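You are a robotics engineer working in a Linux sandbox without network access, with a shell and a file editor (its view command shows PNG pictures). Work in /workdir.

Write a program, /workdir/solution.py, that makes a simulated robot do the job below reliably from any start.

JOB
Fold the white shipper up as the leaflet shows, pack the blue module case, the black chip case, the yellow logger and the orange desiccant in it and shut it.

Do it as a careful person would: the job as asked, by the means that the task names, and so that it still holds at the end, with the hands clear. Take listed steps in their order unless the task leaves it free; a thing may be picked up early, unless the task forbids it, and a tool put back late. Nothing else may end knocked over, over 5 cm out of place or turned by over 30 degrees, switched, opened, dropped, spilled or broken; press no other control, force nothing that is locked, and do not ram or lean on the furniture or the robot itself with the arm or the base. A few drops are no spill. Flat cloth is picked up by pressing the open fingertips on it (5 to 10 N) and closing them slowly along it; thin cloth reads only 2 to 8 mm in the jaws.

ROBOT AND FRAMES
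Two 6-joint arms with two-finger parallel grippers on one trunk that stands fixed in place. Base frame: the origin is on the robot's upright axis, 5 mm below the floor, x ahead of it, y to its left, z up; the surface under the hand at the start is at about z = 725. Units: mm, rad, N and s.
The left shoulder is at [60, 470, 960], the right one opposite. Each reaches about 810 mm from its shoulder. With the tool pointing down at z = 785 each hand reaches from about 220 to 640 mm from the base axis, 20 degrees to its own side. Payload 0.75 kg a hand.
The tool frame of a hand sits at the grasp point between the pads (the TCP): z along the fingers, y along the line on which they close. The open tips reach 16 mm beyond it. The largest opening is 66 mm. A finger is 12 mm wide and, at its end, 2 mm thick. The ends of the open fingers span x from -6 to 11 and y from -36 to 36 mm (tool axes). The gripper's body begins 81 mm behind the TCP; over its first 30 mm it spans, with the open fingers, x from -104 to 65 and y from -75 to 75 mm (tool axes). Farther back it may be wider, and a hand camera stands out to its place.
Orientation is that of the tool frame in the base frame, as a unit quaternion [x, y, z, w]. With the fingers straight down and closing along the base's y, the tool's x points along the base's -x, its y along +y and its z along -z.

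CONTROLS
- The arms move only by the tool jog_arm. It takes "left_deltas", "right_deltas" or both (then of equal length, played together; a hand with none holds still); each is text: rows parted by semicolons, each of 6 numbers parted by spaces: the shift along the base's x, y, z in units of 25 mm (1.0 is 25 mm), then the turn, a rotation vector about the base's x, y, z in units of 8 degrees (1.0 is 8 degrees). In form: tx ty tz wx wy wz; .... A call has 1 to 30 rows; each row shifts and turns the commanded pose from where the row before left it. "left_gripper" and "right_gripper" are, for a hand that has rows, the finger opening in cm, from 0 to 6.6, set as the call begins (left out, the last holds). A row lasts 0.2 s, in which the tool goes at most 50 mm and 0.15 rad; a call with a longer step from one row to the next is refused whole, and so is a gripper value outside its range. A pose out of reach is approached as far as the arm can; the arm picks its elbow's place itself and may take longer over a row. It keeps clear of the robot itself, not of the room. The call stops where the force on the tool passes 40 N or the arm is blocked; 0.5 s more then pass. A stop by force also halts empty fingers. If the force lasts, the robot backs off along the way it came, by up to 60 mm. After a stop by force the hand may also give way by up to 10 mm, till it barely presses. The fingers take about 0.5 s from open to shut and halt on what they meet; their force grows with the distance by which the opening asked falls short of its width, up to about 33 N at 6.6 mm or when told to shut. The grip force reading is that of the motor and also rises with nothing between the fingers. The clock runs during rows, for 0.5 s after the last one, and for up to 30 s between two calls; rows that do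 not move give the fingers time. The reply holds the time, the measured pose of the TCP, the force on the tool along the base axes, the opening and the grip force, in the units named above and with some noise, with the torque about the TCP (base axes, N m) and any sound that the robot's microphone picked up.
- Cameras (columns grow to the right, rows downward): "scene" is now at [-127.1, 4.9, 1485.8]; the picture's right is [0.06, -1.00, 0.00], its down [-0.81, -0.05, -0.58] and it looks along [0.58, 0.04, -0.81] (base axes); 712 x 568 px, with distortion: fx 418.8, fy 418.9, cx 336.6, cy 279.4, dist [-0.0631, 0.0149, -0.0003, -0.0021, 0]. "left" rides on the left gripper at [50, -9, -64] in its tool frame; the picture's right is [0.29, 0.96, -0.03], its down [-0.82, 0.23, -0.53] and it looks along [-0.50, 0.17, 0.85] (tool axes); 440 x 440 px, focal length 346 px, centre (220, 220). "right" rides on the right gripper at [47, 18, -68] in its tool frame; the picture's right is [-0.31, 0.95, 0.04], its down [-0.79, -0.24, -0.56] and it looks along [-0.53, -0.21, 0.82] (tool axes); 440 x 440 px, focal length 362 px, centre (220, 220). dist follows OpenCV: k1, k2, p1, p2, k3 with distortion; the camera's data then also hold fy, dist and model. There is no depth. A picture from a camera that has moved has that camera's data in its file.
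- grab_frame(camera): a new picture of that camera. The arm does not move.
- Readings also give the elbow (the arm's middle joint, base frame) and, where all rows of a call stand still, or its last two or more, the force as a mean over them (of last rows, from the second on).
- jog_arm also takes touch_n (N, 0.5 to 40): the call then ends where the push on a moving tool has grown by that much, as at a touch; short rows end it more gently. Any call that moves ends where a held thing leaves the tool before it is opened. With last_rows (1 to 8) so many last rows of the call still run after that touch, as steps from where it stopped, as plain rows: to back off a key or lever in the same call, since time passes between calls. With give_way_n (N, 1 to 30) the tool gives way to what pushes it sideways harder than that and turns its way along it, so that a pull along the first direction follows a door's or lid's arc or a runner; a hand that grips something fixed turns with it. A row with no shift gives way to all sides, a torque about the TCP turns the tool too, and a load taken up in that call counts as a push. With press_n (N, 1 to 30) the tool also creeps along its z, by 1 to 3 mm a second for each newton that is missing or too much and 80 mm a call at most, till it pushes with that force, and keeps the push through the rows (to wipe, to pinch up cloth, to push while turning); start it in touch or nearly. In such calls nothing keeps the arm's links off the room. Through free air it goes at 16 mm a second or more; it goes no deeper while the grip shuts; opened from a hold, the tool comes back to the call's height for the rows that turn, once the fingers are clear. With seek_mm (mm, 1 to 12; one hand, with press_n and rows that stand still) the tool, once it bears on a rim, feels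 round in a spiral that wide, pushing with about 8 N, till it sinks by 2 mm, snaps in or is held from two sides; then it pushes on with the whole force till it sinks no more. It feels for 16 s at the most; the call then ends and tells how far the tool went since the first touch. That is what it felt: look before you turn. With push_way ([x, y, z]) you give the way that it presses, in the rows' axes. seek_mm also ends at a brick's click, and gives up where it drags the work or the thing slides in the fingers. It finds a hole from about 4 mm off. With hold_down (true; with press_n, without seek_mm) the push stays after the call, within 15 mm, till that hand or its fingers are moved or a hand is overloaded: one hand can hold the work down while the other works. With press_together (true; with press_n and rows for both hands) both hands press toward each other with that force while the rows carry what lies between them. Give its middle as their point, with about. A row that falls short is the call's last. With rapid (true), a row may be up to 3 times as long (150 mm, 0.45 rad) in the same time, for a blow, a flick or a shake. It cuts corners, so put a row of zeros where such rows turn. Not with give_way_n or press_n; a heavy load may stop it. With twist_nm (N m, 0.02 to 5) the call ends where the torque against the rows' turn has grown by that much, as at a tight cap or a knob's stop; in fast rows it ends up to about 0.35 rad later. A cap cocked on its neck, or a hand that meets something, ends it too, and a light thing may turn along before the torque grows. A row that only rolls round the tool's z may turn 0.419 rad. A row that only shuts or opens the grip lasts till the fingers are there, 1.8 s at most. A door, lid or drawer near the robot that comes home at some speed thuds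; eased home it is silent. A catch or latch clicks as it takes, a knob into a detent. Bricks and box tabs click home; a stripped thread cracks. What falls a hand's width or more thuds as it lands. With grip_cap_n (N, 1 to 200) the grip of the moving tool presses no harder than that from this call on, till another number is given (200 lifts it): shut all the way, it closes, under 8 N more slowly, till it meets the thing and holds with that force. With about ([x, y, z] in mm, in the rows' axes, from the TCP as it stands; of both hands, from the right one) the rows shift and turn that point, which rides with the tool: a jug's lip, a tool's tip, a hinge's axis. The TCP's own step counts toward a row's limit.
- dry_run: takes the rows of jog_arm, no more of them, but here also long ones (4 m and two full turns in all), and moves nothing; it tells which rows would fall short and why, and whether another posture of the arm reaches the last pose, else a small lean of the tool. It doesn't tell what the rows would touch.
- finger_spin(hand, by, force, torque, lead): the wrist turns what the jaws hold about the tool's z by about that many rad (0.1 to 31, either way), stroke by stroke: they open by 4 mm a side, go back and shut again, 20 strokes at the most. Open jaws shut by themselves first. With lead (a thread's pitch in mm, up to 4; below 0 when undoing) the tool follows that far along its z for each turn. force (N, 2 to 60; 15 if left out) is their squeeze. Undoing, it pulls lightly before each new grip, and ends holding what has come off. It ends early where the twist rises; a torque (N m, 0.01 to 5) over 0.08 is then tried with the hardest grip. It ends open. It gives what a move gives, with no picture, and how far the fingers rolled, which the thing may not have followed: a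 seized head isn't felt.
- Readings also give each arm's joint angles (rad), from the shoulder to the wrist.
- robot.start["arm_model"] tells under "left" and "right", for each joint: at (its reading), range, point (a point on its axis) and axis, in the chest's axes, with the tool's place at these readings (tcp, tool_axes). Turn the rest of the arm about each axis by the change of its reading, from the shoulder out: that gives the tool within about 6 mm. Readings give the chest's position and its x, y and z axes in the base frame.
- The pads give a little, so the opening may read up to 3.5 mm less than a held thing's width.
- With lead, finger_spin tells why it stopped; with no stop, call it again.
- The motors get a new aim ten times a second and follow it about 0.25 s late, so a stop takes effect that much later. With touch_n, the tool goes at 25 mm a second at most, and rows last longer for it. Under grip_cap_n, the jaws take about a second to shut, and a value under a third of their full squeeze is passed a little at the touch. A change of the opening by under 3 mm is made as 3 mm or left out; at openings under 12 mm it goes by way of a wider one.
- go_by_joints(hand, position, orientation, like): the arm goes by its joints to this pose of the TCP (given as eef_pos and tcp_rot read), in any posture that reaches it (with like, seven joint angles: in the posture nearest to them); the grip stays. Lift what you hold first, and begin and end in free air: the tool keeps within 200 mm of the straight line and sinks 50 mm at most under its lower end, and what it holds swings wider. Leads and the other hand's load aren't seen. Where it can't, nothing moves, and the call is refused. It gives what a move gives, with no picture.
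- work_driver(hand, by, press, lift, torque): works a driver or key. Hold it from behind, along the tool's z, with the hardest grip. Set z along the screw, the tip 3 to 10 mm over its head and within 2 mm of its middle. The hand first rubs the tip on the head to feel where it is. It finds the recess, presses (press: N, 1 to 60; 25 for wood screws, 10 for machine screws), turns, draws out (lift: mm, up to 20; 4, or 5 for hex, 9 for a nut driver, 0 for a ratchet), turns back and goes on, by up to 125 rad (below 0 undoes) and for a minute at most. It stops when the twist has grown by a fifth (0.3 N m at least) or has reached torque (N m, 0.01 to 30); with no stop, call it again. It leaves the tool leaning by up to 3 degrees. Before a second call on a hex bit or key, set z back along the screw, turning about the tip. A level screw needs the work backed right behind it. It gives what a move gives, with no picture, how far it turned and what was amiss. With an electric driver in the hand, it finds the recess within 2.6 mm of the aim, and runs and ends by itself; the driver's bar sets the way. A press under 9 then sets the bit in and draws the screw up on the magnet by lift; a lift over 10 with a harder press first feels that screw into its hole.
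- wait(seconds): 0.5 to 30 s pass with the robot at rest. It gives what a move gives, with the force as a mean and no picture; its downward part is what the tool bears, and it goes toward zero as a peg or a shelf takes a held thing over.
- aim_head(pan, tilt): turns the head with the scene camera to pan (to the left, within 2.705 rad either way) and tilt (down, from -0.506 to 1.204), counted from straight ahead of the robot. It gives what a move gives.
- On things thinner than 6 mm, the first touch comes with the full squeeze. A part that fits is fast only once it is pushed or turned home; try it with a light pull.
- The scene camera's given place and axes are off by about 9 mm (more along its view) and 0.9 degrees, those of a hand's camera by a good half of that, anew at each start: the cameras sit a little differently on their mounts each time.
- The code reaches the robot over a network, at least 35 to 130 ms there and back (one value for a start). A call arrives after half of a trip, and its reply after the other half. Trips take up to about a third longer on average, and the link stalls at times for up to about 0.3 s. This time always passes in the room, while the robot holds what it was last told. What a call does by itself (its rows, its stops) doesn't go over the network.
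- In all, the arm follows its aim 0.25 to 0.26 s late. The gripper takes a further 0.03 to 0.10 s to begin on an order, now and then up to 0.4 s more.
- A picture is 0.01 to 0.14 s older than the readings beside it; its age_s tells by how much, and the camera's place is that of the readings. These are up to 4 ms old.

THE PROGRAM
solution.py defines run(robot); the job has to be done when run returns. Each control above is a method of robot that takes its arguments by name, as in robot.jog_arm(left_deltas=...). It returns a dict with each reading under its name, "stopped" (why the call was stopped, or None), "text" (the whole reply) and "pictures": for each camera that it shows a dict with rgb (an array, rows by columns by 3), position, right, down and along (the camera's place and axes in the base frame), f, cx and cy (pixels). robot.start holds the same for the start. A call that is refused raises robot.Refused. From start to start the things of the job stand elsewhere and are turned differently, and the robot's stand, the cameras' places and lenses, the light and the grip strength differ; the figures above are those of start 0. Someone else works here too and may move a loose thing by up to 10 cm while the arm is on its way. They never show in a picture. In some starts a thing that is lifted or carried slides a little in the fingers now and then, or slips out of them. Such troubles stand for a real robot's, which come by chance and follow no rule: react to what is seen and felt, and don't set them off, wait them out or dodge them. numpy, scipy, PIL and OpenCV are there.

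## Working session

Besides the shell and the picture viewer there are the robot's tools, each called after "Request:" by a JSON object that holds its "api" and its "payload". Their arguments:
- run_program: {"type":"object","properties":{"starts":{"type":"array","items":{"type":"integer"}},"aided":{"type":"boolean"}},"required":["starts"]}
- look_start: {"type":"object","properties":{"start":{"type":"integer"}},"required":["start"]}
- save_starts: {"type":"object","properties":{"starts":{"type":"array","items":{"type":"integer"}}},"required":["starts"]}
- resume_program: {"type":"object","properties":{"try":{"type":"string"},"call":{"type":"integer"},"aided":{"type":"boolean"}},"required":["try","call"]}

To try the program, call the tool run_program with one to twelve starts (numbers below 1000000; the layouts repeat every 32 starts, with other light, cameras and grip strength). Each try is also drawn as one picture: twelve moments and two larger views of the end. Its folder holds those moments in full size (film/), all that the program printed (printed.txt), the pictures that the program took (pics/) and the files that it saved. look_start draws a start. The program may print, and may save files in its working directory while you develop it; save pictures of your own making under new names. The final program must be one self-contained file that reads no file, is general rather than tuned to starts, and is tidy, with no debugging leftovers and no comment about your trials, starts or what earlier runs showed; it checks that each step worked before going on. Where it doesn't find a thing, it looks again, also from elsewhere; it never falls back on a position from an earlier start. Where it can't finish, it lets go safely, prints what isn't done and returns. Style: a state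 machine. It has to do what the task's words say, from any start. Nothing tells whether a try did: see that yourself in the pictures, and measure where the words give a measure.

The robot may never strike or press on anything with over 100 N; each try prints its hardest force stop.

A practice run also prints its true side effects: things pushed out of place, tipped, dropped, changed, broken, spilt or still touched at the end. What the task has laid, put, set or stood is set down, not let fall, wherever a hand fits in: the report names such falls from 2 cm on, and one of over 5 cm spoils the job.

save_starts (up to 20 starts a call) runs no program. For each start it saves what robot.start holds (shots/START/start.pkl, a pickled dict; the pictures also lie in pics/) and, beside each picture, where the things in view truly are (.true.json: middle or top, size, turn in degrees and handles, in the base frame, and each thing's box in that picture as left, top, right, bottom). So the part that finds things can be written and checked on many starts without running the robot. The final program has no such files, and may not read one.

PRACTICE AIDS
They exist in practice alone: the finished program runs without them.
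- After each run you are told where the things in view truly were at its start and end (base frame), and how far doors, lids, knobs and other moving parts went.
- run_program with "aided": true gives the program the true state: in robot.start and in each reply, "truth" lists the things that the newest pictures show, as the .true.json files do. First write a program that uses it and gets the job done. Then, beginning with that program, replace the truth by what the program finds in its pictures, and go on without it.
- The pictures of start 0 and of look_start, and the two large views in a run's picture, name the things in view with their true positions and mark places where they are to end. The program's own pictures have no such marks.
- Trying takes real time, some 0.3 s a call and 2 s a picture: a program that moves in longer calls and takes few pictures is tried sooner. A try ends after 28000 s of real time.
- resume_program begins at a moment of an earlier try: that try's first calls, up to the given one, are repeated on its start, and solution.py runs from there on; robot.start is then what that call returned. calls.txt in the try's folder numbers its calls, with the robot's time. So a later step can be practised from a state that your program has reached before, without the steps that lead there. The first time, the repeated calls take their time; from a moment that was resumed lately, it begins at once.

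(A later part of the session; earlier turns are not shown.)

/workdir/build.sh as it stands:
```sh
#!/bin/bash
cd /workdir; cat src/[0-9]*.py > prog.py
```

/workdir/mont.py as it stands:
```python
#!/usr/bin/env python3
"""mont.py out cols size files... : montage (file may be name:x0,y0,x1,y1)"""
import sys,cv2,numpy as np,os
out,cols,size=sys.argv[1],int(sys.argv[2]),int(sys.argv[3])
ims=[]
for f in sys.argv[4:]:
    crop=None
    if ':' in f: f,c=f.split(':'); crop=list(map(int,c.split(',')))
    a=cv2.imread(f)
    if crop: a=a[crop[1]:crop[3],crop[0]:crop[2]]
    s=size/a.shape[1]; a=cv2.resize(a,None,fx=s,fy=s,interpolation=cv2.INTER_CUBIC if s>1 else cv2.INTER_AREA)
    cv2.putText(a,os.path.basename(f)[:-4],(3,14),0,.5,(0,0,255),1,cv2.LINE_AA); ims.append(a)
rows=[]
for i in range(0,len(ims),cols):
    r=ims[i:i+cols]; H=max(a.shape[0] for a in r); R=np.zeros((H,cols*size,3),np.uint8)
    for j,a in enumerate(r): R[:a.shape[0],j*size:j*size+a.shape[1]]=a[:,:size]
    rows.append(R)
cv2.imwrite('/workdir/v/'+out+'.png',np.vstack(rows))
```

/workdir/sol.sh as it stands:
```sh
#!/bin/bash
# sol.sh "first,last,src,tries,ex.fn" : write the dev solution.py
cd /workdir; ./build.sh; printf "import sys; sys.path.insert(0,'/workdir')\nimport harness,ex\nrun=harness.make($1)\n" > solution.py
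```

View /workdir/v/a.png

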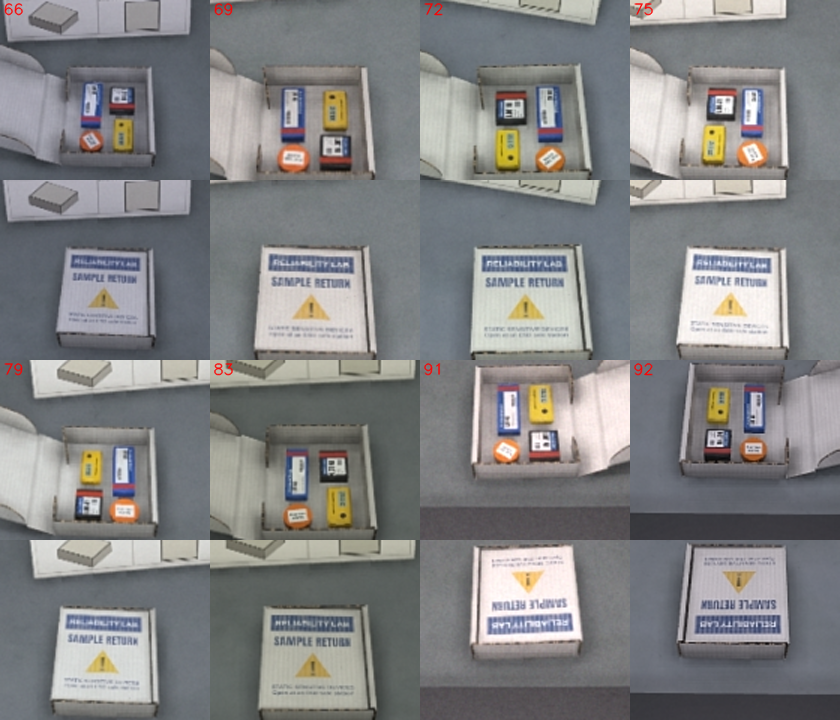

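```bash
cd /workdir && ./sol.sh "None,'flap',4"
```

```text
(no output)
```

Request:
{"api": "run_program", "payload": {"starts": [79,91], "aided": true}}

```text
start 79: the program ran to its end; ended at 223 s after 152 calls; force stops 0; side effects: none; picture: runs/119_start79/film.png
truly, at the start (base frame, mm): white shipper middle [403.0, -52.0, 713.0], turned 22.0 degrees; blue module case middle [353.0, -425.0, 720.0], turned 161.0 degrees; white shipper inside top [402.0, -51.0, 714.0], turned 22.0 degrees; black chip case middle [371.0, -297.0, 720.0], turned 68.0 degrees; yellow logger middle [465.0, 301.0, 720.0], turned 39.0 degrees; orange desiccant middle [393.0, 429.0, 720.0], turned 62.0 degrees; white shipper right lid wing middle [429.0, 195.0, 713.0], turned to 0.0 degrees (shut 90.0, open 0.0); white shipper left front ear middle [328.0, -204.0, 713.0], turned to -0.0 degrees (shut 90.0, open 0.0); white shipper lid middle [322.0, 149.0, 713.0], turned to 0.0 degrees (shut 90.0, open 0.0); white shipper wall top middle [455.0, -182.0, 713.0], turned to -0.0 degrees (shut 90.0, open 0.0); white shipper lid flap middle [284.0, 243.0, 713.0], turned to 0.0 degrees (shut 90.0, open 0.0); white shipper front wall middle [444.0, -156.0, 713.0], turned to -0.0 degrees (shut 90.0, open 0.0); white shipper inner wall middle [465.0, -207.0, 713.0], turned to -0.0 degrees (shut 90.0, open 0.0); white shipper back wall middle [362.0, 51.0, 713.0], turned to -0.0 degrees (shut 90.0, open 0.0); white shipper right back ear middle [479.0, 97.0, 713.0], turned to 0.0 degrees (shut 90.0, open 0.0); white shipper left side middle [286.0, -99.0, 713.0], turned to 0.0 degrees (shut 90.0, open 0.0)
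truly, at the end (base frame, mm): white shipper middle [403.0, -52.0, 713.0], turned 22.0 degrees; blue module case middle [353.0, -425.0, 720.0], turned 161.0 degrees; white shipper inside top [402.0, -51.0, 714.0], turned 22.0 degrees; black chip case middle [371.0, -297.0, 720.0], turned 68.0 degrees; yellow logger middle [512.0, 433.0, 720.0], turned 30.0 degrees; orange desiccant middle [393.0, 429.0, 720.0], turned 62.0 degrees; white shipper left front ear middle [328.0, -204.0, 713.0], turned to -0.0 degrees (shut 90.0, open 0.0); white shipper inner wall middle [465.0, -207.0, 713.0], turned to -0.0 degrees (shut 90.0, open 0.0); white shipper wall top middle [455.0, -182.0, 713.0], turned to -0.0 degrees (shut 90.0, open 0.0); white shipper front wall middle [444.0, -156.0, 713.0], turned to -0.0 degrees (shut 90.0, open 0.0); white shipper left side middle [286.0, -99.0, 713.0], turned to 0.0 degrees (shut 90.0, open 0.0); white shipper right front ear middle [562.0, -110.0, 713.0], turned to -0.0 degrees (shut 90.0, open 0.0); white shipper left back ear middle [245.0, 3.0, 713.0], turned to 0.0 degrees (shut 90.0, open 0.0); white shipper right side middle [520.0, -5.0, 713.0], turned to 0.0 degrees (shut 90.0, open 0.0); white shipper lid flap middle [284.0, 243.0, 713.0], turned to 0.0 degrees (shut 90.0, open 0.0); white shipper back wall middle [362.0, 51.0, 713.0], turned to -0.0 degrees (shut 90.0, open 0.0)
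truly, parts that move: white shipper right lid wing turns from 90 (shut) to 0 (open) degrees: 0 at the start, 0 to 0 on the way, 0 at the end; white shipper left front ear turns from 90 (shut) to 0 (open) degrees: -0 at the start, -0 to -0 on the way, -0 at the end; white shipper lid turns from 90 (shut) to 0 (open) degrees: 0 at the start, 0 to 0 on the way, 0 at the end; white shipper wall top turns from 90 (shut) to 0 (open) degrees: -0 at the start, -0 to -0 on the way, -0 at the end; white shipper lid flap turns from 90 (shut) to 0 (open) degrees: 0 at the start, 0 to 0 on the way, 0 at the end; white shipper front wall turns from 90 (shut) to 0 (open) degrees: -0 at the start, -0 to -0 on the way, -0 at the end; white shipper inner wall turns from 90 (shut) to 0 (open) degrees: -0 at the start, -0 to -0 on the way, -0 at the end; white shipper back wall turns from 90 (shut) to 0 (open) degrees: -0 at the start, -0 to -0 on the way, -0 at the end

start 91: the program ran to its end; ended at 1185 s after 490 calls; force stops 0; side effects: none; picture: runs/119_start91/film.png
truly, at the start (base frame, mm): white shipper middle [399.0, 141.0, 720.0], turned 143.0 degrees; blue module case middle [477.0, 390.0, 727.0], turned 20.0 degrees; white shipper inside top [398.0, 139.0, 722.0], turned 143.0 degrees; black chip case middle [350.0, 388.0, 727.0], turned -94.0 degrees; yellow logger middle [456.0, -342.0, 728.0], turned -169.0 degrees; orange desiccant middle [302.0, -281.0, 729.0], turned -94.0 degrees; white shipper lid middle [270.0, -33.0, 720.0], turned to -0.0 degrees (shut 90.0, open 0.0); white shipper left lid wing middle [361.0, -105.0, 720.0], turned to 0.0 degrees (shut 90.0, open 0.0); white shipper lid flap middle [209.0, -115.0,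 720.0], turned to 0.0 degrees (shut 90.0, open 0.0); white shipper back wall middle [333.0, 52.0, 720.0], turned to -0.0 degrees (shut 90.0, open 0.0); white shipper left back ear middle [434.0, -23.0, 720.0], turned to 0.0 degrees (shut 90.0, open 0.0); white shipper right back ear middle [232.0, 127.0, 720.0], turned to 0.0 degrees (shut 90.0, open 0.0); white shipper inner wall middle [499.0, 274.0, 720.0], turned to -0.0 degrees (shut 90.0, open 0.0); white shipper wall top middle [483.0, 252.0, 720.0], turned to -0.0 degrees (shut 90.0, open 0.0); white shipper front wall middle [466.0, 230.0, 720.0], turned to -0.0 degrees (shut 90.0, open 0.0); white shipper right front ear middle [366.0, 306.0, 720.0], turned to -0.0 degrees (shut 90.0, open 0.0)
truly, at the end (base frame, mm): white shipper middle [416.0, 88.0, 720.0], turned -180.0 degrees; blue module case middle [407.0, 492.0, 727.0], turned 31.0 degrees; white shipper inside top [416.0, 86.0, 722.0], turned -180.0 degrees; black chip case middle [529.0, 433.0, 727.0], turned -150.0 degrees; yellow logger middle [423.0, -459.0, 728.0], turned -179.0 degrees; orange desiccant middle [544.0, -430.0, 729.0], turned -93.0 degrees; white shipper lid flap middle [417.0, -231.0, 720.0], turned to 0.0 degrees (shut 90.0, open 0.0); white shipper wall top middle [415.0, 171.0, 770.0], turned to 83.4 degrees (shut 90.0, open 0.0); white shipper right front ear middle [343.0, 171.0, 745.0], turned to 89.6 degrees (shut 90.0, open 0.0); white shipper front wall middle [415.0, 175.0, 745.0], turned to 89.4 degrees (shut 90.0, open 0.0); white shipper inner wall middle [415.0, 168.0, 746.0], turned to 95.7 degrees (shut 90.0, open 0.0); white shipper right lid wing middle [319.0, -133.0, 739.0], turned to 89.6 degrees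 (shut 90.0, open 0.0); white shipper left front ear middle [488.0, 172.0, 745.0], turned to 89.6 degrees (shut 90.0, open 0.0); white shipper lid middle [416.0, -129.0, 720.0], turned to 0.0 degrees (shut 90.0, open 0.0); white shipper right side middle [314.0, 87.0, 745.0], turned to 89.1 degrees (shut 90.0, open 0.0); white shipper left lid wing middle [514.0, -132.0, 739.0], turned to 87.0 degrees (shut 90.0, open 0.0)
truly, parts that move: white shipper lid turns from 90 (shut) to 0 (open) degrees: -0 at the start, -0.2 to 1.2 on the way, 0 at the end; white shipper left lid wing turns from 90 (shut) to 0 (open) degrees: 0 at the start, 0 to 146.5 on the way, 87 at the end; white shipper lid flap turns from 90 (shut) to 0 (open) degrees: 0 at the start, 0 to 0 on the way, 0 at the end; white shipper back wall turns from 90 (shut) to 0 (open) degrees: -0 at the start, -0.2 to 0.4 on the way, -0 at the end; white shipper left back ear turns from 90 (shut) to 0 (open) degrees: 0 at the start, -13.2 to 146.9 on the way, 87 at the end; white shipper right back ear turns from 90 (shut) to 0 (open) degrees: 0 at the start, -27.9 to 147.1 on the way, 87.2 at the end; white shipper inner wall turns from 90 (shut) to 0 (open) degrees: -0 at the start, -0 to 121.3 on the way, 95.7 at the end; white shipper wall top turns from 90 (shut) to 0 (open) degrees: -0 at the start, -0.5 to 83.5 on the way, 83.4 at the end
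```

```bash
cd /workdir && cp good_prog.py solution.py; for s in 79 91; do echo -n "$s: "; (sed -n '/ sides/,/ ears/p' runs/119_start$s/out.txt;  sed -n '/ wings/,/ flap/p' runs/119_start$s/out.txt) | grep -E "look|SETB|square|!!" | sed 's/  look//; s/ [fn][fb]e=[-0-9/]*//g; s/ wt=[0-9/]*//; s/ iw=[0-9/]*//' | cut -c1-40 | tr '\n' '|' ; echo; done
```

```text
79: 
91:  144 fs=17 ns=27/28| 164 ns=92/88| 183 fs=29| 202 fs=85/84| 381 fw=29/33 nw=7/6| 397 fw=88/87| 416 nw=11/11| 432 nw=19/20| 448 nw=24/25|450 square| 461 ns=93/89| 470 ns=93/89| 487 nw=94/90|
```

```bash
cd /workdir; ls runs | tail -8; ls runs/119_start79 | head -30; ./oo.py 119 | cut -c1-200 | head -60
```

```text
118_start72
118_start75
118_start79
118_start83
118_start91
118_start92
119_start79
119_start91
0.pkl
112.pkl
126.pkl
132.pkl
146.pkl
58.pkl
65.pkl
79.pkl
calls.txt
film
film.png
item062.pkl
item096.pkl
item109.pkl
item129.pkl
item149.pkl
log.pkl
look060.pkl
look079.pkl
look080.pkl
look107.pkl
look126.pkl
look127.pkl
look146.pkl
look147.pkl
out.txt
p060.png
p062h.png
p062xs.png
p063xl.png
== 119_start79 item 62 black None 
   SETBACK 62 the black chip case is no longer there [clear, 1503, transfer, 1375] item 80 black None item 82 black None item 84 black None item 86 black None item 88 black None item 90 black None ite
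   SETBACK 109 the black chip case is no longer there [clear, 1503, transfer, 1375] item 129 black None 
   SETBACK 129 the black chip case is no longer there [clear, 1503, transfer, 1375] item 149 black None 
   SETBACK 149 the black chip case is no longer there [clear, 1503, transfer, 1375]
== 119_start91 |111squa |128side |144side |167side |183side |205side |205ears |253fron |269fron |285fron |300lock !317slid !334ckck |345squa |365wing |381wing |400wing |416wing |432wing |450squa |470w
```

```bash
cd /workdir; wc -l src/*.py; cat src/7_job.py
```

```text
  182 src/1_kin.py
  235 src/2_model.py
  326 src/3_vision.py
  292 src/4_motion.py
   72 src/5_plan.py
  284 src/6_skills.py
  438 src/7_job.py
 1829 total

# ---------------------------------------------------------------- the job

SIDES, FRONT_EARS, BACK_EARS, WINGS = ([f'{end} {name}' for end in ENDS]
                                       for name in ('side', 'front ear', 'back ear', 'wing'))
LOCKED = {'front wall': 90, 'wall top': 90, 'inner wall': 90, 'far front ear': 90, 'near front ear': 90,
          'far side': 90, 'near side': 90}


STEPS = {'sides': 'the sides are not folded up', 'ears': 'the ears are not folded in',
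         'front_wall': 'the front wall is not raised', 'lock': 'the front wall is not locked',
         'wings': 'the wings are not folded', 'flap': 'the flap is not folded',
         'back_wall': 'the back wall is not raised', 'pack': 'not all four items are packed',
         'shut': 'the shipper is not shut'}
MOST_SETBACKS = 5
SQUEEZES = (14, 13, 15, 12, 16)
TRAY_PLACE, LID_PLACE, PACKING_PLACE = (419, -57), (420, -88), (392, 0)


class Job(Skills):
    """The state machine. Each state does what is still missing of its step and names the next state."""

    def __init__(self, robot):
        super().__init__(robot)
        self.state, self.undone, self.setbacks, self.lifts = 'survey', list(STEPS), 0, 0
        self.place = self.slots = None

    def advance(self):
        try:
            self.state = getattr(self, self.state)()
        except Setback as setback:
            print(f'{self.state}: {setback}')
            self.setbacks += 1
            self.state = 'recover' if self.setbacks <= MOST_SETBACKS else 'give_up'

    def go_on(self):
        return 'clear' if self.misplacement() > 2.2 else self.undone[0]

    def step_done(self):
        self.undone, self.setbacks, self.lifts = self.undone[1:], 0, 0
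        return self.go_on() if self.undone else None

    def recover(self):
        self.rig.let_go()
        if self.box is None:
            return 'survey'
        self.look()
        return 'clear'

    def give_up(self):
        with suppress(Setback):
            self.rig.let_go()
        print('Not done: ' + '; '.join(STEPS[step] for step in self.undone) + '.')

    def misplacement(self):
        frame = self.box.frame
        return max(norm((frame - self.place)[:3, 3]) / 7, norm(turn_between(frame, self.place)) / 0.04)

    def survey(self):
        """Finds the blank, and learns from its outline where the hands and the cameras truly are."""
        rig, sights, fingers = self.rig, [], {}
        rig.call('aim_head', pan=0, tilt=0.93)
        for arm in rig.arms.values():
            arm.sync()
        rig.park()
        scene = rig.scene()
        frame = find_blank(scene)
        if frame is None:
            raise Setback('the blank is not in view')
        for name, arm in rig.arms.items():
            for tip in viewpoints(arm, frame, 12):
                arm.travel(tip)
                view = arm.view(slack=5)
                sights.append(Sight(name, arm.q, view, find_camera(view, frame)))
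            rig.park(arm)
            fingers[name] = find_fingers([sight.view for sight in sights if sight.name == name], arm.mount)
        mounts = {name: arm.mount for name, arm in rig.arms.items()}
        sights = [sight for sight in sights if sight.camera is not None]
        flaws, head, frame, agreeing = calibrate(scene, sights, mounts, fingers, frame)
        if agreeing < 17:
            raise Setback('the pictures of the blank do not agree')
        for name, arm in rig.arms.items():
            arm.flaws = flaws[name]
        rig.head, self.box = head, Shipper(frame)
        self.back, self.front = list(rig.arms.values())[::int(self.box.sense)]
        self.place = self.box.square_at(*TRAY_PLACE)
        return 'clear'

    def clear(self):
        """Moves the items out of the way of the shipper and the hands."""
        frames = [self.box.frame] + line(self.box.frame, self.place, 20, 0.08)
        front = -130 if self.box.locked else -212
        zones = [(frame, (162, front, 360)) for frame in frames] + [(self.place, (180, front - 8, 378))]

        def in_the_way(points):
            places = [(apply(inv(frame), points), limits) for frame, limits in zones]
            return any(np.any((abs(p[:, 0]) < x) & (low < p[:, 1]) & (p[:, 1] < high)) for p, (x, low, high) in places)

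        if self.undone[0] in ('pack', 'shut'):
            return 'square'
        for _ in range(8):
            self.find_items()
            name = next((name for name, item in self.items.items() if in_the_way(item_cloud(item))), None)
            if name is None:
                return 'square'
            side = np.sign(self.items[name].place[1] - self.box.frame[1, 3])
            spots = [spot for spot in corners(range(330, 571, 30), side * np.arange(340, 551, 30), [self.box.floor])
                     if not in_the_way(spot + corners([-70, 70], [-70, 70], [0])) and is_bare(self.scene, spot, 62)]
            if not spots:
                raise Setback(f'there is no room for the {name}')
            spot = min(spots, key=lambda spot: norm(spot[:2] - [420, 420 * side]))
            self.transfer(name, [item_pose(spot, yaw) for yaw in (0, -30, 30)])
        raise Setback('the items keep getting in the way')

    def side_grip(self, sides, goal, least):
        """The hand, and its place on one of the sides, for taking the shipper to a goal."""
        def options():
            for name, along, lean, arm in itertools.product(sides, (55, 30, 0, -30, -55), (10, 0, 20, -10, 30),
                                                            (self.back, self.front)):
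                azimuth = self.azimuth(arm)
                crease = Crease(self.box, name, along * np.sign(azimuth), lean, azimuth)
                held = inv(self.box.frame) @ crease.at(8, 32)
                poses = [between(self.box.frame, goal, t) @ held for t in (0, 0.5, 1)]
                yield arm.ease(*poses, crease.at(20, 80), crease.at(20, 5)), (arm, crease)
        return easiest(options(), least)

    def square(self):
        """Slides the shipper to where both hands reach all of it."""
        for lenience in (1, 1, 1, 1.2, 1.5, 2):
            self.rig.rest()
            self.look()
            if self.misplacement() < lenience:
                return self.undone[0]
            raised = [name for name in sorted(SIDES, key=self.box.folds.get)[::-1] if self.box.folds[name] >= 24]
            for share, least in ((1, 0.2), (0.5, 0.2), (0.25, 0.1), (0.25, -0.3)):
                with suppress(Setback):
                    goal = between(self.box.frame, self.place, share)
                    holds = (self.side_grip(raised, goal, least) if raised else
                             self.opposite_holds(['inner wall', 'flap'], (0, 25, -25, 56, -56), goal, least))
                    break
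            else:
                raise Setback('no hand reaches the shipper')
            if raised:
                self.drag(*holds, goal)
            else:
                self.slide(holds, goal)
        raise Setback('the shipper does not come to lie square')

    def set_folds(self, arm, leasts, most, pin, fold):
        """Folds each crease to `most` while the other hand pins the shipper, and farther if it springs back too far."""
        mosts = dict.fromkeys(leasts, most)
        for attempt in range(4):
            lacks = {name: least - self.box.folds[name] for name, least in leasts.items()}
            short = [name for name in leasts if lacks[name] > attempt]
            if not short:
                return self.rig.rest()
            if attempt == 3:
                raise Setback(' and '.join(short) + ' will not stay folded')
            if attempt == 0:
                pin()
            for name in short:
                if attempt and lacks[name] < 12:
                    mosts[name] += 3 + lacks[name]
                fold(name, mosts[name], attempt)
            self.rig.rest(arm)
            self.look()

    def start_folds(self, names, pair, alongs):
        """Lifts those named of two opposite panels by their edges, with another squeeze each time."""
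        if self.lifts == len(SQUEEZES):
            self.lifts = 0
            raise Setback(' and '.join(names) + ' will not come up')
        self.lifts += 1
        self.lift(self.opposite_holds(pair, alongs), names, SQUEEZES[self.lifts - 1])
        self.look()
        return self.go_on()

    def fold_up(self, arm, leasts, most, pin, place, pair, alongs):
        """Bends over those of the panels that have come up far enough or, if none has, lifts them."""
        short = {name: self.box.folds[name] for name, least in leasts.items() if self.box.folds[name] < least - 3}
        enough = 23 - 1.5 * self.lifts
        if not short:
            return self.step_done()
        if max(short.values()) < enough:
            return self.start_folds(list(short), pair, alongs)
        self.set_folds(arm, {name: leasts[name] for name in short if short[name] > 0.85 * enough}, most, pin,
                       lambda name, *how: self.bend(arm, Crease(self.box, name, *place), *how))
        self.lifts = 0
        return self.go_on()

    def sides(self):
        return self.fold_up(self.front, {'far side': 83, 'near side': 86}, 150, lambda: self.hold(self.back, 25),
                            (-20, 37, -90), SIDES, (20, 0, 45, -25, -50))

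    def back_ears(self, pin):
        self.set_folds(self.back, dict.fromkeys(BACK_EARS, 85.5), 153, pin,
                       lambda name, angle, _: self.swing_ear(self.back, name, angle, 42))

    def ears(self):
        self.set_folds(self.front, dict.fromkeys(FRONT_EARS, 73), 136, lambda: self.hold(self.back, 25),
                       lambda name, angle, _: self.swing_ear(self.front, name, angle, 33))
        self.back_ears(lambda: self.hold(self.front, -25, lean=22, force=16))
        return self.step_done()

    def front_wall(self):
        """Raises the front wall against the ears and gives its top a first roll."""
        arm, box = self.front, self.box
        crease = Crease(box, 'front wall', 0, 0, 180)

        def at(u, z):
            return crease.at(u, z, -25, -15)

        if max(box.folds['front wall'], box.folds['inner wall']) < 9:
            return self.start_folds(['inner wall'], ['inner wall', 'flap'], [0])
        self.hold(self.back, 35)
        u, z = on_inner_wall(box.folds['front wall'], box.folds['wall top'] + box.folds['inner wall'])
        arm.travel(at(max(u + 24, 114 - z), z + 50), grip=30)
        arm.land(at(112, 5))
        box.expect({'front wall': 52, 'wall top': 14, 'inner wall': 38})
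        sweep = ramp((0, 0), (0, 25), 12) + ramp((0, 25), (90, 45), 5) + ramp((90, 45), (90, 100), 5)
        arm.play(line(arm.aim, at(88, 5), 4) + [at(*on_inner_wall(*angles)) for angles in sweep])
        self.rig.wait(8)
        arm.play([at(*on_inner_wall(*angles)) for angles in ramp((90, 100), (45, 50), 7)])
        arm.rise(50)
        self.rig.rest(arm)
        self.look()
        if box.folds['front wall'] < 35:
            raise Setback('the front wall does not come up')
        return self.step_done()

    def across(self):
        return Crease(self.box, 'front wall', 38, -7, 180)

    def astride(self, width, *places):
        """The front hand across the front wall, with its inner fingertip at each of the places (u, z)."""
        return [self.across().at(u, z, 0, width / 2 + 1) for u, z in places]

    def press_ridge(self, force):
        """Presses the top of the front wall down with the back hand, from inside."""
        def ridge(y, z):
            return self.box.at([-56, y, z], 60, 104, 194)

        if self.back.aim[2, 3] < self.box.floor + 30:
            self.back.rise(80)
            self.back.go(ridge(-10, 110), ridge(-95, 82))
            self.back.land(ridge(-95, 57))
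        self.back.press(self.box.way(0, 7, -force))

    def roll_over(self):
        """Stands the front wall up, rolls the inner wall over the ears and squeezes the two together."""
        box, front = self.box, self.front
        if not self.back.push.any():
            self.hold(self.back, 42)
        low = box.folds['wall top'] + box.folds['inner wall'] > 75 or box.folds['front wall'] < 35
        width = 42 if low else 56
        if low:
            way = [self.across().at(u, z, -26, -width / 2) for u, z in ((64, 110), (64, 36), (0, 45))]
            way += self.astride(width, (-46, 47), (-43, 37))
        else:
            way = self.astride(width, (45, 125), (50, 72), (30, 72), (10, 80), (-12, 78), (-32, 66), (-37, 56))
        front.travel(way[0], grip=width)
        box.expect({'front wall': 15})
        box.expect(LOCKED)
        front.go(way[1])
        front.go(*way[2:], step=5)
        self.press_ridge(14)
        front.go(*self.astride(width, (-34, 36)), step=3, push=down(5))
        for width, u, z in ((38, -28, 28), (26, -20, 22), (16, -13, 19)):
            front.go(*self.astride(width, (u, z)), step=6, grip=width, cap=14)
        self.rig.wait(DWELL)
        self.back.stay(push=down(2))
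        for z, roll in ((19, 0), (12, 0), (11, -7), (11, -11)):
            if z < 19:
                front.go(*self.astride(front.width, (2 - front.width, z)), step=3, cap=8)
            front.go(self.across().at(-8, z, roll, 6), grip=0, push=down(0), cap=FULL_GRIP)
            if front.width < 11.5:
                return
            self.rig.wait(DWELL / 2)
        raise Setback('the inner wall does not go down')

    def rock_home(self):
        """Rocks the jaws on the rolled wall, which works the inner wall down until its tabs click."""
        front, crease = self.front, self.across()
        self.press_ridge(24)
        depth = 50 - max(crease.place(front.tip)[1], 19)
        for roll in (10, 0, 12) + (0, 14) * 5:
            if self.rig.clicks < 2:
                width = (10 + depth * sin(max(0, roll - 5))) / cos(roll)
                front.go(crease.at(-8.5, 50 - (depth + 10 * sin(roll)) / cos(roll), roll, width / 2),
                         push=down(12), cap=FULL_GRIP if roll else 12)
        front.stay(push=down(0))
        front.stay(grip=24, cap=FULL_GRIP)
        front.go(crease.at(-3.5, 26), grip=40)
        self.rig.wait(DWELL)
        front.rise(60)
        self.rig.rest(front)
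        self.rig.rest()

    def lock(self):
        if self.rig.clicks < 2:
            self.roll_over()
            self.rock_home()
        if self.rig.clicks < 2:
            raise Setback('the tabs did not click home')
        self.box.folds.update(LOCKED)
        self.box.loose, self.box.locked = {}, list(LOCKED)
        self.place = self.box.square_at(*LID_PLACE)
        return self.step_done()

    def wings(self):
        return self.fold_up(self.back, {'far wing': 85, 'near wing': 89}, 147, lambda: self.hold(self.front, 170),
                            (220, 30, 90), WINGS, (205, 194))

    def flap(self):
        return self.fold_up(self.back, {'flap': 57}, 112, lambda: self.hold(self.front, 170),
                            (0, 0, 180), ['front wall', 'flap'], [0])

    def fork(self, wall, lid, lean, y=278):
        """The open back hand with its lower fingertip on the outside of the lid."""
        return self.box.at(on_lid(y, wall, lid), lean, 90, 180, -OPEN / 2)

    def raise_lid(self):
        """Gets a fingertip under the lid and stands the back wall up. Gives the poses on the way."""
        wall, lid = self.box.folds['back wall'], self.box.folds['lid']
        start = (max(5, wall + 0.77 * lid - 5), 1, np.interp(wall, (5, 30), (55, 60)))
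        way = [self.fork(*start, 370), self.fork(*start)]
        self.back.travel(shift(z=70) @ way[0], grip=OPEN)
        self.back.land(way[0])
        middle = (max(40, start[0]), 10, 60)
        way = line(*way, 15) + [self.fork(*a) for a in ramp(start, middle, 3) + ramp(middle, (90, 15, 43), 2.5)]
        self.box.expect({'back wall': 35, 'lid': 2})
        self.back.play(way)
        return [self.fork(*start, 370)] + way

    def back_wall(self):
        arm, box = self.back, self.box

        def flap(angle, y=328, x=None):
            poses = panel_poses({'back wall': 0.8 * angle, 'lid': 0.2 * angle, 'flap': box.folds['flap']})
            place = [along if x is None else x, y, CARD / 2]
            return box.put(poses['flap'] @ pose([[-1, 0, 0], [0, 0, -1], [0, -1, 0]], place))

        flat = box.folds['back wall'] + box.folds['lid'] < 8
        if flat:
            box.expect({name: box.folds[name] for name in BACK_EARS}, margin=25)
            self.look()
            self.back_ears(self.hold_ridge)
        self.hold_ridge()
        if flat:
            most, along = easiest((arm.ease(flap(0, 390, x), flap(angle, x=x), flap(30, 380, x)), (angle, x))
                                  for angle in (57, 54, 51) for x in (0, -25, -50))
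            arm.travel(flap(0, 390), grip=30)
            arm.land(flap(0))
            arm.stay(grip=0, cap=12)
            box.expect({'back wall': 6, 'lid': 6})
            arm.play([flap(angle) for angle in range(0, most + 1, 3)])
            self.rig.wait(4)
            arm.play([flap(angle) for angle in ramp(most, 30, 5)])
            arm.stay(grip=50)
            arm.go(flap(30, 380), cap=FULL_GRIP)
            self.rig.park(arm)
            self.look()
        self.raise_lid()
        self.rig.wait(4)
        arm.play([self.fork(*a) for a in ramp((90, 15, 43), (40, 10, 60), 3) + ramp((40, 10, 60), (20, 1, 58), 3)])
        arm.go(self.fork(20, 1, 58, 380))
        self.rig.obstacles = box.cloud()
        self.rig.park()
        self.look()
        if box.folds['back wall'] < 18:
            raise Setback('the back wall does not come up')
        self.place = box.square_at(*PACKING_PLACE)
        return self.step_done()

    def plan_slots(self):
        """Two rows along the shipper, with each far place filled by the hand on its own side."""
        blue, black = (np.sign(self.items[name].place[1]) if name in self.items else 1 for name in (BLUE, BLACK))
        row, far = blue * self.box.sense, -blue * black
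        return {BLUE: (30, 33 * row), ORANGE: (-58, 29 * row), BLACK: (46 * far, -29 * row), YELLOW: (-38 * far, -33 * row)}

    def pack(self):
        for _ in range(7):
            self.find_items()
            self.slots = self.slots or self.plan_slots()
            if not self.items:
                return self.step_done()
            name, frame = next(name for name in self.slots if name in self.items), self.box.frame
            yaw = deg(np.arctan2(frame[1, 0], frame[0, 0]))
            self.transfer(name, [item_pose(apply(frame, [*self.slots[name], CARD]), yaw)])
            self.packed[name] = self.slots[name]
        raise Setback('the items do not stay in the shipper')

    def shut(self):
        """Brings the lid down, tucks the flap in against the other hand and presses the lid home."""
        box, front, back = self.box, self.front, self.back

        def straddle(lid, y=88.5, z=None):
            behind = np.array([0, y, z or 38 - 0.6 * (lid - 64)])
            above = on_lid(brentq(lambda s: norm(on_lid(s, 90, lid) - behind) - OPEN, 140, 230), 90, lid)
            lean = deg(np.arctan2(above[2] - behind[2], behind[1] - above[1]))
            return box.at((above + behind) / 2, lean, 90, 180)

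        def tuck(lid, flap):
            return box.at(on_lid(323.5, 90, lid, flap) - [0, 1, 0], 24, -90, 180, -25)

        self.hold_ridge()
        self.raise_lid()
        back.play([self.fork(*a) for a in ramp((90, 15, 43), (90, 50, 35), 3) + ramp((90, 50, 35), (90, 64, 35), 2)])
        back.go(self.fork(90, 64, 35, 200), self.fork(90, 64, 26, 195), straddle(64, 88, 66), straddle(64, 106, 58),
                straddle(64, 106), straddle(64), step=6)
        front.stay(2, push=down(0))
        front.go(*[box.at([0, y, z], 64, -90, 180) for y, z in ((-74, 59), (-125, 64))])
        front.go(box.at([0, -115, 110], 24, -90, 180, -25), tuck(64, 45), grip=50)
        box.expect({'back wall': 89, 'lid': 92})
        box.folds.update({'flap': 86, 'far wing': 90, 'near wing': 90})
        self.rig.play(Move(front, [tuck(64, flap) for flap in range(50, 116, 5)], push=box.way(0, 7, -2)),
                      Move(back, [back.aim], push=box.way(0, -7, 0)))
        self.rig.play(Move(front, [tuck(lid, 180 - lid) for lid in range(65, 82, 2)]),
                      Move(back, [straddle(lid) for lid in range(65, 82, 2)]))
        self.rig.play(Move(front, [front.aim], push=down(0)),
                      Move(back, [straddle(lid) for lid in range(82, 93, 2)], push=down(8)))
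        front.go(*[shift(*box.way(0, y, z)) @ front.aim for y, z in ((-20, 15), (-90, 30))])
        self.rig.wait(15)
        back.stay(4, push=down(0))
        back.go(shift(*box.way(0, 20, 60)) @ back.aim, step=4)
        self.rig.obstacles = box.cloud()
        self.rig.park()
        self.rig.wait(5)
        view = self.rig.scene()
        if not lid_is_down(view, search_shipper(view, box.frame, box.folds)):
            raise Setback('the lid does not stay down')
        return self.step_done()


def run(robot):
    job = Job(robot)
    while job.state:
        job.advance()
```

```bash
cd /workdir; grep -v "^call\|^ *[0-9]* jog" runs/119_start79/out.txt | cut -c1-170 | head -60; grep -n "def find_item" -A75 src/3_vision.py | cut -c1-150
```

```text
0 survey
58 clear
  item 62 black None
  SETBACK 62 the black chip case is no longer there [('clear', 1503), ('transfer', 1375)]
65 recover
79 clear
  item 80 black None
  item 82 black None
  item 84 black None
  item 86 black None
  item 88 black None
  item 90 black None
  item 92 black None
  item 109 black None
  SETBACK 109 the black chip case is no longer there [('clear', 1503), ('transfer', 1375)]
112 recover
126 clear
  item 129 black None
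  SETBACK 129 the black chip case is no longer there [('clear', 1503), ('transfer', 1375)]
132 recover
146 clear
  item 149 black None
  SETBACK 149 the black chip case is no longer there [('clear', 1503), ('transfer', 1375)]
284:def find_item(view, name, floor, middle, span, scale):
285-    """The item on a level floor within a window of the base frame, or None."""
286-    top = floor + ITEM_HEIGHT
287-    image = view.from_above(cv2.GaussianBlur(view.rgb, (0, 0), 0.5), middle, span, top, scale)
288-    free = view.from_above(view.free.astype(np.uint8), middle, span, top, scale) > 0
289-    if free.mean() < 0.05:
290-        return None
291-    own, red, white = colour_masks(np.where(free[..., None], image / (np.median(image[free], 0) + 1), 1), name, scale)
292-    mask = (own | red) & free
293-    _, labels, stats, _ = cv2.connectedComponentsWithStats(grown(mask | white & grown(mask, 4), 1))
294-    eye, best, least = view.camera[:3, 3], None, 0.4
295-    for label in np.flatnonzero(stats[1:, cv2.CC_STAT_AREA] * scale ** 2 > 800) + 1:
296-        blob = mask & (labels == label)
297-        if own[blob].mean() < 0.25 or name == BLACK and red[blob].sum() * scale ** 2 < 60:
298-            continue
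299-        above = cv2.convexHull((np.argwhere(blob) * scale + middle - span).astype(np.float32))
300-        below = (eye[:2] + (above - eye[:2]) * (eye[2] - floor) / (eye[2] - top)).astype(np.float32)
301-        area, footprint = cv2.intersectConvexConvex(above, below)
302-        if area > 300:
303-            place, size, yaw = cv2.minAreaRect(footprint)
304-            size, yaw = np.sort(size)[::-1] + scale, yaw + 90 * (size[0] < size[1])
305-            misfit = np.abs(np.log(size / ITEMS[name])).max()
306-            if misfit < least:
307-                best, least = Item(name, np.r_[place, floor], yaw, size), misfit
308-    return best
309-
310-
311-def shows_at(view, name, frame, slot):
312-    """Whether an item's colour shows in its slot, against the card round it."""
313-    image = view.from_above(cv2.GaussianBlur(view.rgb, (0, 0), 0.5), frame[:2, 3], (120, 120),
314-                            frame[2, 3] + ITEM_HEIGHT, 2)
315-    own = colour_masks(image / (0.65 * np.median(image, (0, 1)) + 1), name, 2)[0]
316-    places = (2 * np.indices(own.shape).transpose(1, 2, 0) - 120) @ frame[:2, :2]
317-    return own[(np.abs(places - slot) < np.add(ITEMS[name], 8) / 2).all(2)].mean() > 0.06
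318-
319-
320-def is_bare(view, spot, half):
321-    """Whether a square of the table shows whole and has nothing on it."""
322-    image, free = (view.from_above(layer, spot[:2], (half, half), spot[2], 4)
323-                   for layer in (view.rgb, view.free.astype(np.uint8)))
324-    level = np.log(cv2.GaussianBlur(image.astype(np.float32), (0, 0), 1) + 5)
325-    return free.all() and np.abs(level - np.median(level, (0, 1))).max() < 0.22
326-
```

```bash
cd /workdir; grep -n "def find_items" -A100 src/6_skills.py | cut -c1-150; ls runs/119_start79/*.png
```

```text
230:    def find_items(self):
231-        """Checks on the packed items, and finds the others from the head or, failing that, from the hands."""
232-        def search(view):
233-            for name in self.items:
234-                self.items[name] = self.items[name] or find_item(view, name, self.box.floor, (480, 0), (290, 700), 2)
235-            return all(self.items.values())
236-
237-        self.rig.park()
238-        self.look()
239-        view = self.scene
240-        self.packed = {name: slot for name, slot in self.packed.items() if shows_at(view, name, self.box.frame, slot)}
241-        self.items = {name: None for name in ITEMS if name not in self.packed}
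242-        lookouts = itertools.product(self.rig.arms.values(), [(360, 170), (300, 330), (470, 330), (470, 520), None])
243-        while not search(view):
244-            arm, place = next(lookouts, (None, None))
245-            if arm is None:
246-                raise Setback('not found: ' + ', '.join(name for name, item in self.items.items() if not item))
247-            if place:
248-                self.rig.rest(arm, place=(*place, 1000))
249-            else:
250-                self.rig.park(arm)
251-            view = arm.view()
252-        for name, item in list(self.items.items()):
253-            slot = apply(inv(self.box.frame), item.place)[:2]
254-            if np.all(np.abs(slot) < (82, 64)):
255-                self.packed[self.items.pop(name).name] = slot
256-
257-    def transfer(self, name, goals):
258-        """Looks at an item closely, takes it and sets it down at one of the goals."""
259-        item, arms = self.items[name], list(self.rig.arms.values())
260-        obstacles = np.vstack([self.box.cloud()] + [item_cloud(other) for other in self.items.values()
261-                                                    if other.name != name])
262-        self.rig.obstacles = obstacles
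263-        arm, pick, drop = plan_transfer(arms, item, goals, obstacles)
264-        for _ in range(3):
265-            arm.travel(over(pick), grip=OPEN)
266-            item = find_item(arm.view(), name, item.place[2], item.place[:2], (140, 140), 0.6)
267-            if item is None:
268-                raise Setback(f'the {name} is no longer there')
269-            before, (_, pick, drop) = pick, plan_transfer([arm], item, goals, obstacles)
270-            if norm(pick[:3, 3] - before[:3, 3]) < 14 and norm(turn_between(before, pick)) < 0.4:
271-                break
272-        length, width = item.size
273-        load = [corners([-length / 2, length / 2 + 7], [-width / 2, width / 2], [-14, 8])]
274-        arm.go(pick @ shift(z=-45), grip=width + 16)
275-        arm.land(pick)
276-        for step in (lambda: arm.stay(3, grip=0, cap=20), lambda: arm.rise(8, step=4),
277-                     lambda: arm.carry(shift(z=8) @ drop, load)):
278-            step()
279-            if abs(arm.width + 1.5 - width) > 10:
280-                raise Setback(f'the {name} is not in the jaws')
281-        arm.land(shift(z=-1) @ drop)
282-        arm.stay(2, grip=arm.width + 9)
283-        arm.go(arm.aim @ shift(z=-25), step=6)
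284-        arm.rise(50, cap=FULL_GRIP)
runs/119_start79/film.png
runs/119_start79/p060.png
runs/119_start79/p062h.png
runs/119_start79/p062xs.png
runs/119_start79/p063xl.png
runs/119_start79/p064xr.png
runs/119_start79/p079.png
runs/119_start79/p080.png
runs/119_start79/p096h.png
runs/119_start79/p107.png
runs/119_start79/p109h.png
runs/119_start79/p109xs.png
runs/119_start79/p110xl.png
runs/119_start79/p111xr.png
runs/119_start79/p126.png
runs/119_start79/p127.png
runs/119_start79/p129h.png
runs/119_start79/p129xs.png
runs/119_start79/p130xl.png
runs/119_start79/p131xr.png
runs/119_start79/p146.png
runs/119_start79/p147.png
runs/119_start79/p149h.png
runs/119_start79/p149xs.png
runs/119_start79/p150xl.png
runs/119_start79/p151xr.png
```

```bash
cd /workdir; R=runs/119_start79; ./mont.py a 3 440 $R/p062h.png $R/p109h.png $R/p129h.png $R/p149h.png $R/p060.png $R/p080.png; grep -n "def colour_masks" -B6 -A22 src/3_vision.py | cut -c1-150
```

```text
262-         'yellow logger': (77, 41), 'orange desiccant': (48, 48)}
263-BLUE, BLACK, YELLOW, ORANGE = ITEMS
264-ITEM_HEIGHT = 17.5
265-Item = namedtuple('Item', 'name place yaw size')
266-
267-
268:def colour_masks(image, name, scale):
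269-    """Which pixels have the item's colour, the red of the cases' bands and the white of the labels."""
270-    hue, saturation, value = np.moveaxis(cv2.cvtColor(image.astype(np.float32), cv2.COLOR_RGB2HSV), -1, 0)
271-    vivid = (saturation > 0.36) & (value > 0.55)
272-    ground = cv2.medianBlur((60 * value).clip(0, 255).astype(np.uint8), int(55 / scale) * 2 + 1) / 60
273-    dark = value < (0.9 * cv2.GaussianBlur(value, (0, 0), 3)).clip(0.4 * ground, 0.7 * ground)
274-    tinted = (saturation > np.interp(scale, (1, 2), (0.36, 0.25))) & (value > 0.55)
275-    own = {BLUE: tinted & (hue > 195) & (hue < 265), BLACK: ~vivid & dark,
276-           YELLOW: vivid & (hue > 37) & (hue < 70), ORANGE: vivid & (hue > 11) & (hue < 35)}[name]
277-    return own, vivid & ((hue > 265) | (hue < 11)) & (name in (BLUE, BLACK)), ~vivid & (value > 1.25)
278-
279-
280-def grown(mask, by):
281-    return cv2.dilate(mask.astype(np.uint8), np.ones((2 * by + 1,) * 2, np.uint8))
282-
283-
284-def find_item(view, name, floor, middle, span, scale):
285-    """The item on a level floor within a window of the base frame, or None."""
286-    top = floor + ITEM_HEIGHT
287-    image = view.from_above(cv2.GaussianBlur(view.rgb, (0, 0), 0.5), middle, span, top, scale)
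288-    free = view.from_above(view.free.astype(np.uint8), middle, span, top, scale) > 0
289-    if free.mean() < 0.05:
290-        return None
```

View /workdir/v/a.png

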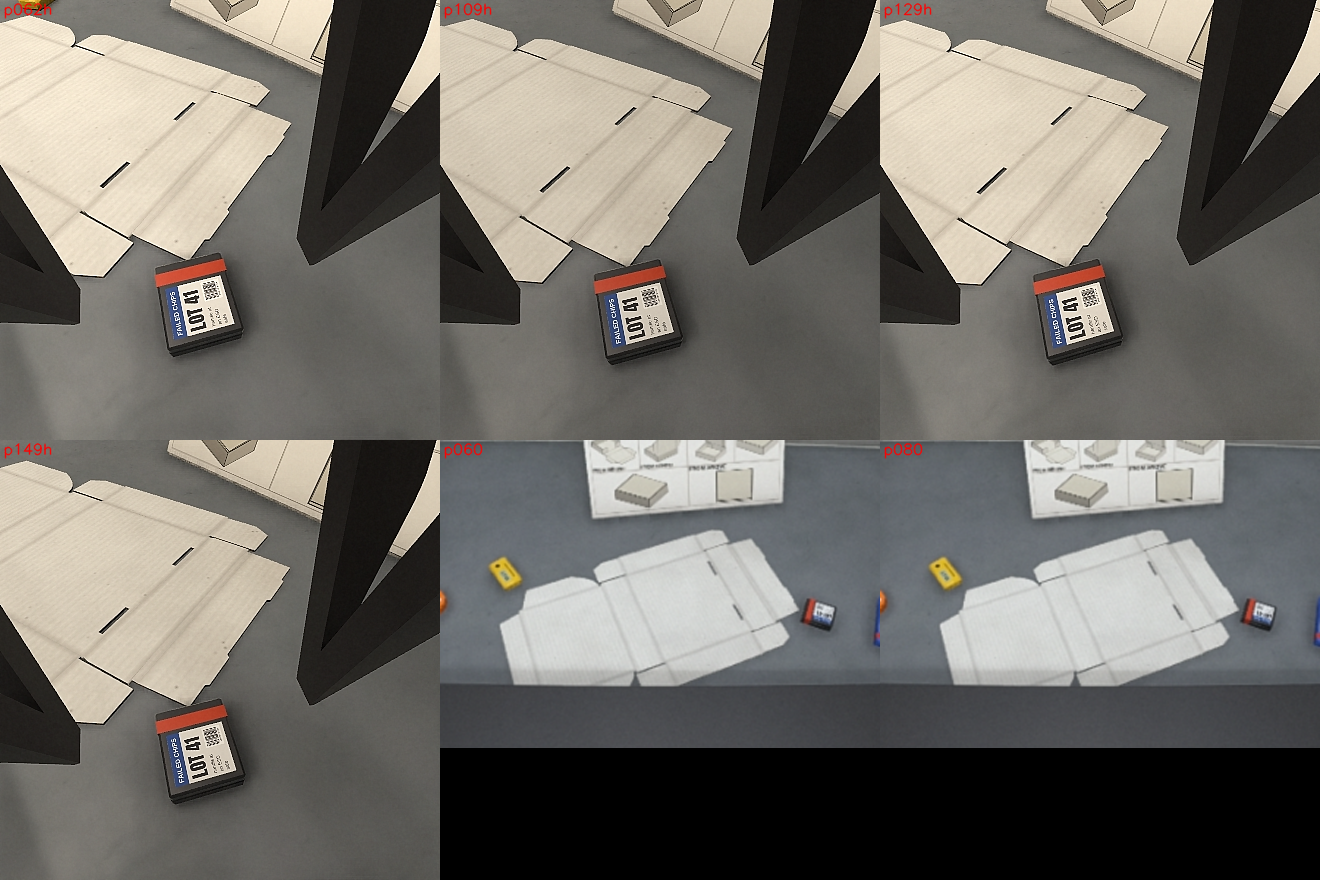

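```bash
cd /workdir; export OMP_NUM_THREADS=1 OPENBLAS_NUM_THREADS=1; grep -n "item" harness.py 2>/dev/null | head -20; ls *.py | tr '\n' ' '; ls runs/*/item*.pkl | wc -l
```

```text
32:    look,fi=Skills.look,prog.find_item
46:            cv2.imwrite(f'p{spy.n:03d}h.png',v.rgb[::-1,::-1,::-1]);pickle.dump((v,name,floor,mid,span,scale,t),open(f'item{spy.n:03d}.pkl','wb'))
47:        if it is None or scale<1 and t and (norm(it.place[:2]-t['centre'][:2])>6 or np.abs(it.size-t['size'][:2]).max()>6): spy.say('  item',spy.n,name[:5],*([None] if it is None else [it.place[:2].round()]+(['err',it.place[:2]-t['centre'][:2],round((it.yaw-t['yaw']+90)%180-90),it.size-t['size'][:2]] if t else [it.size])))
49:    Skills.look,prog.find_item=look2,fi2
c1.py c2.py c3.py c4.py c5.py dev0.py dev1.py dev2.py dry.py e1.py ed.py ei.py ev.py ex.py ex_old9.py fk.py fm.py fr.py geo.py good_prog.py harness.py hk.py kin.py lf.py lg.py lk.py lp.py lq.py mock.py mont.py o1.py o2.py oo.py pk.py prog.py sol_d.py solution.py t.py t1.py t2.py t3.py t4.py t5.py t6.py t7.py t8.py t9.py tu.py util.py vis0.py vw.py 155
```

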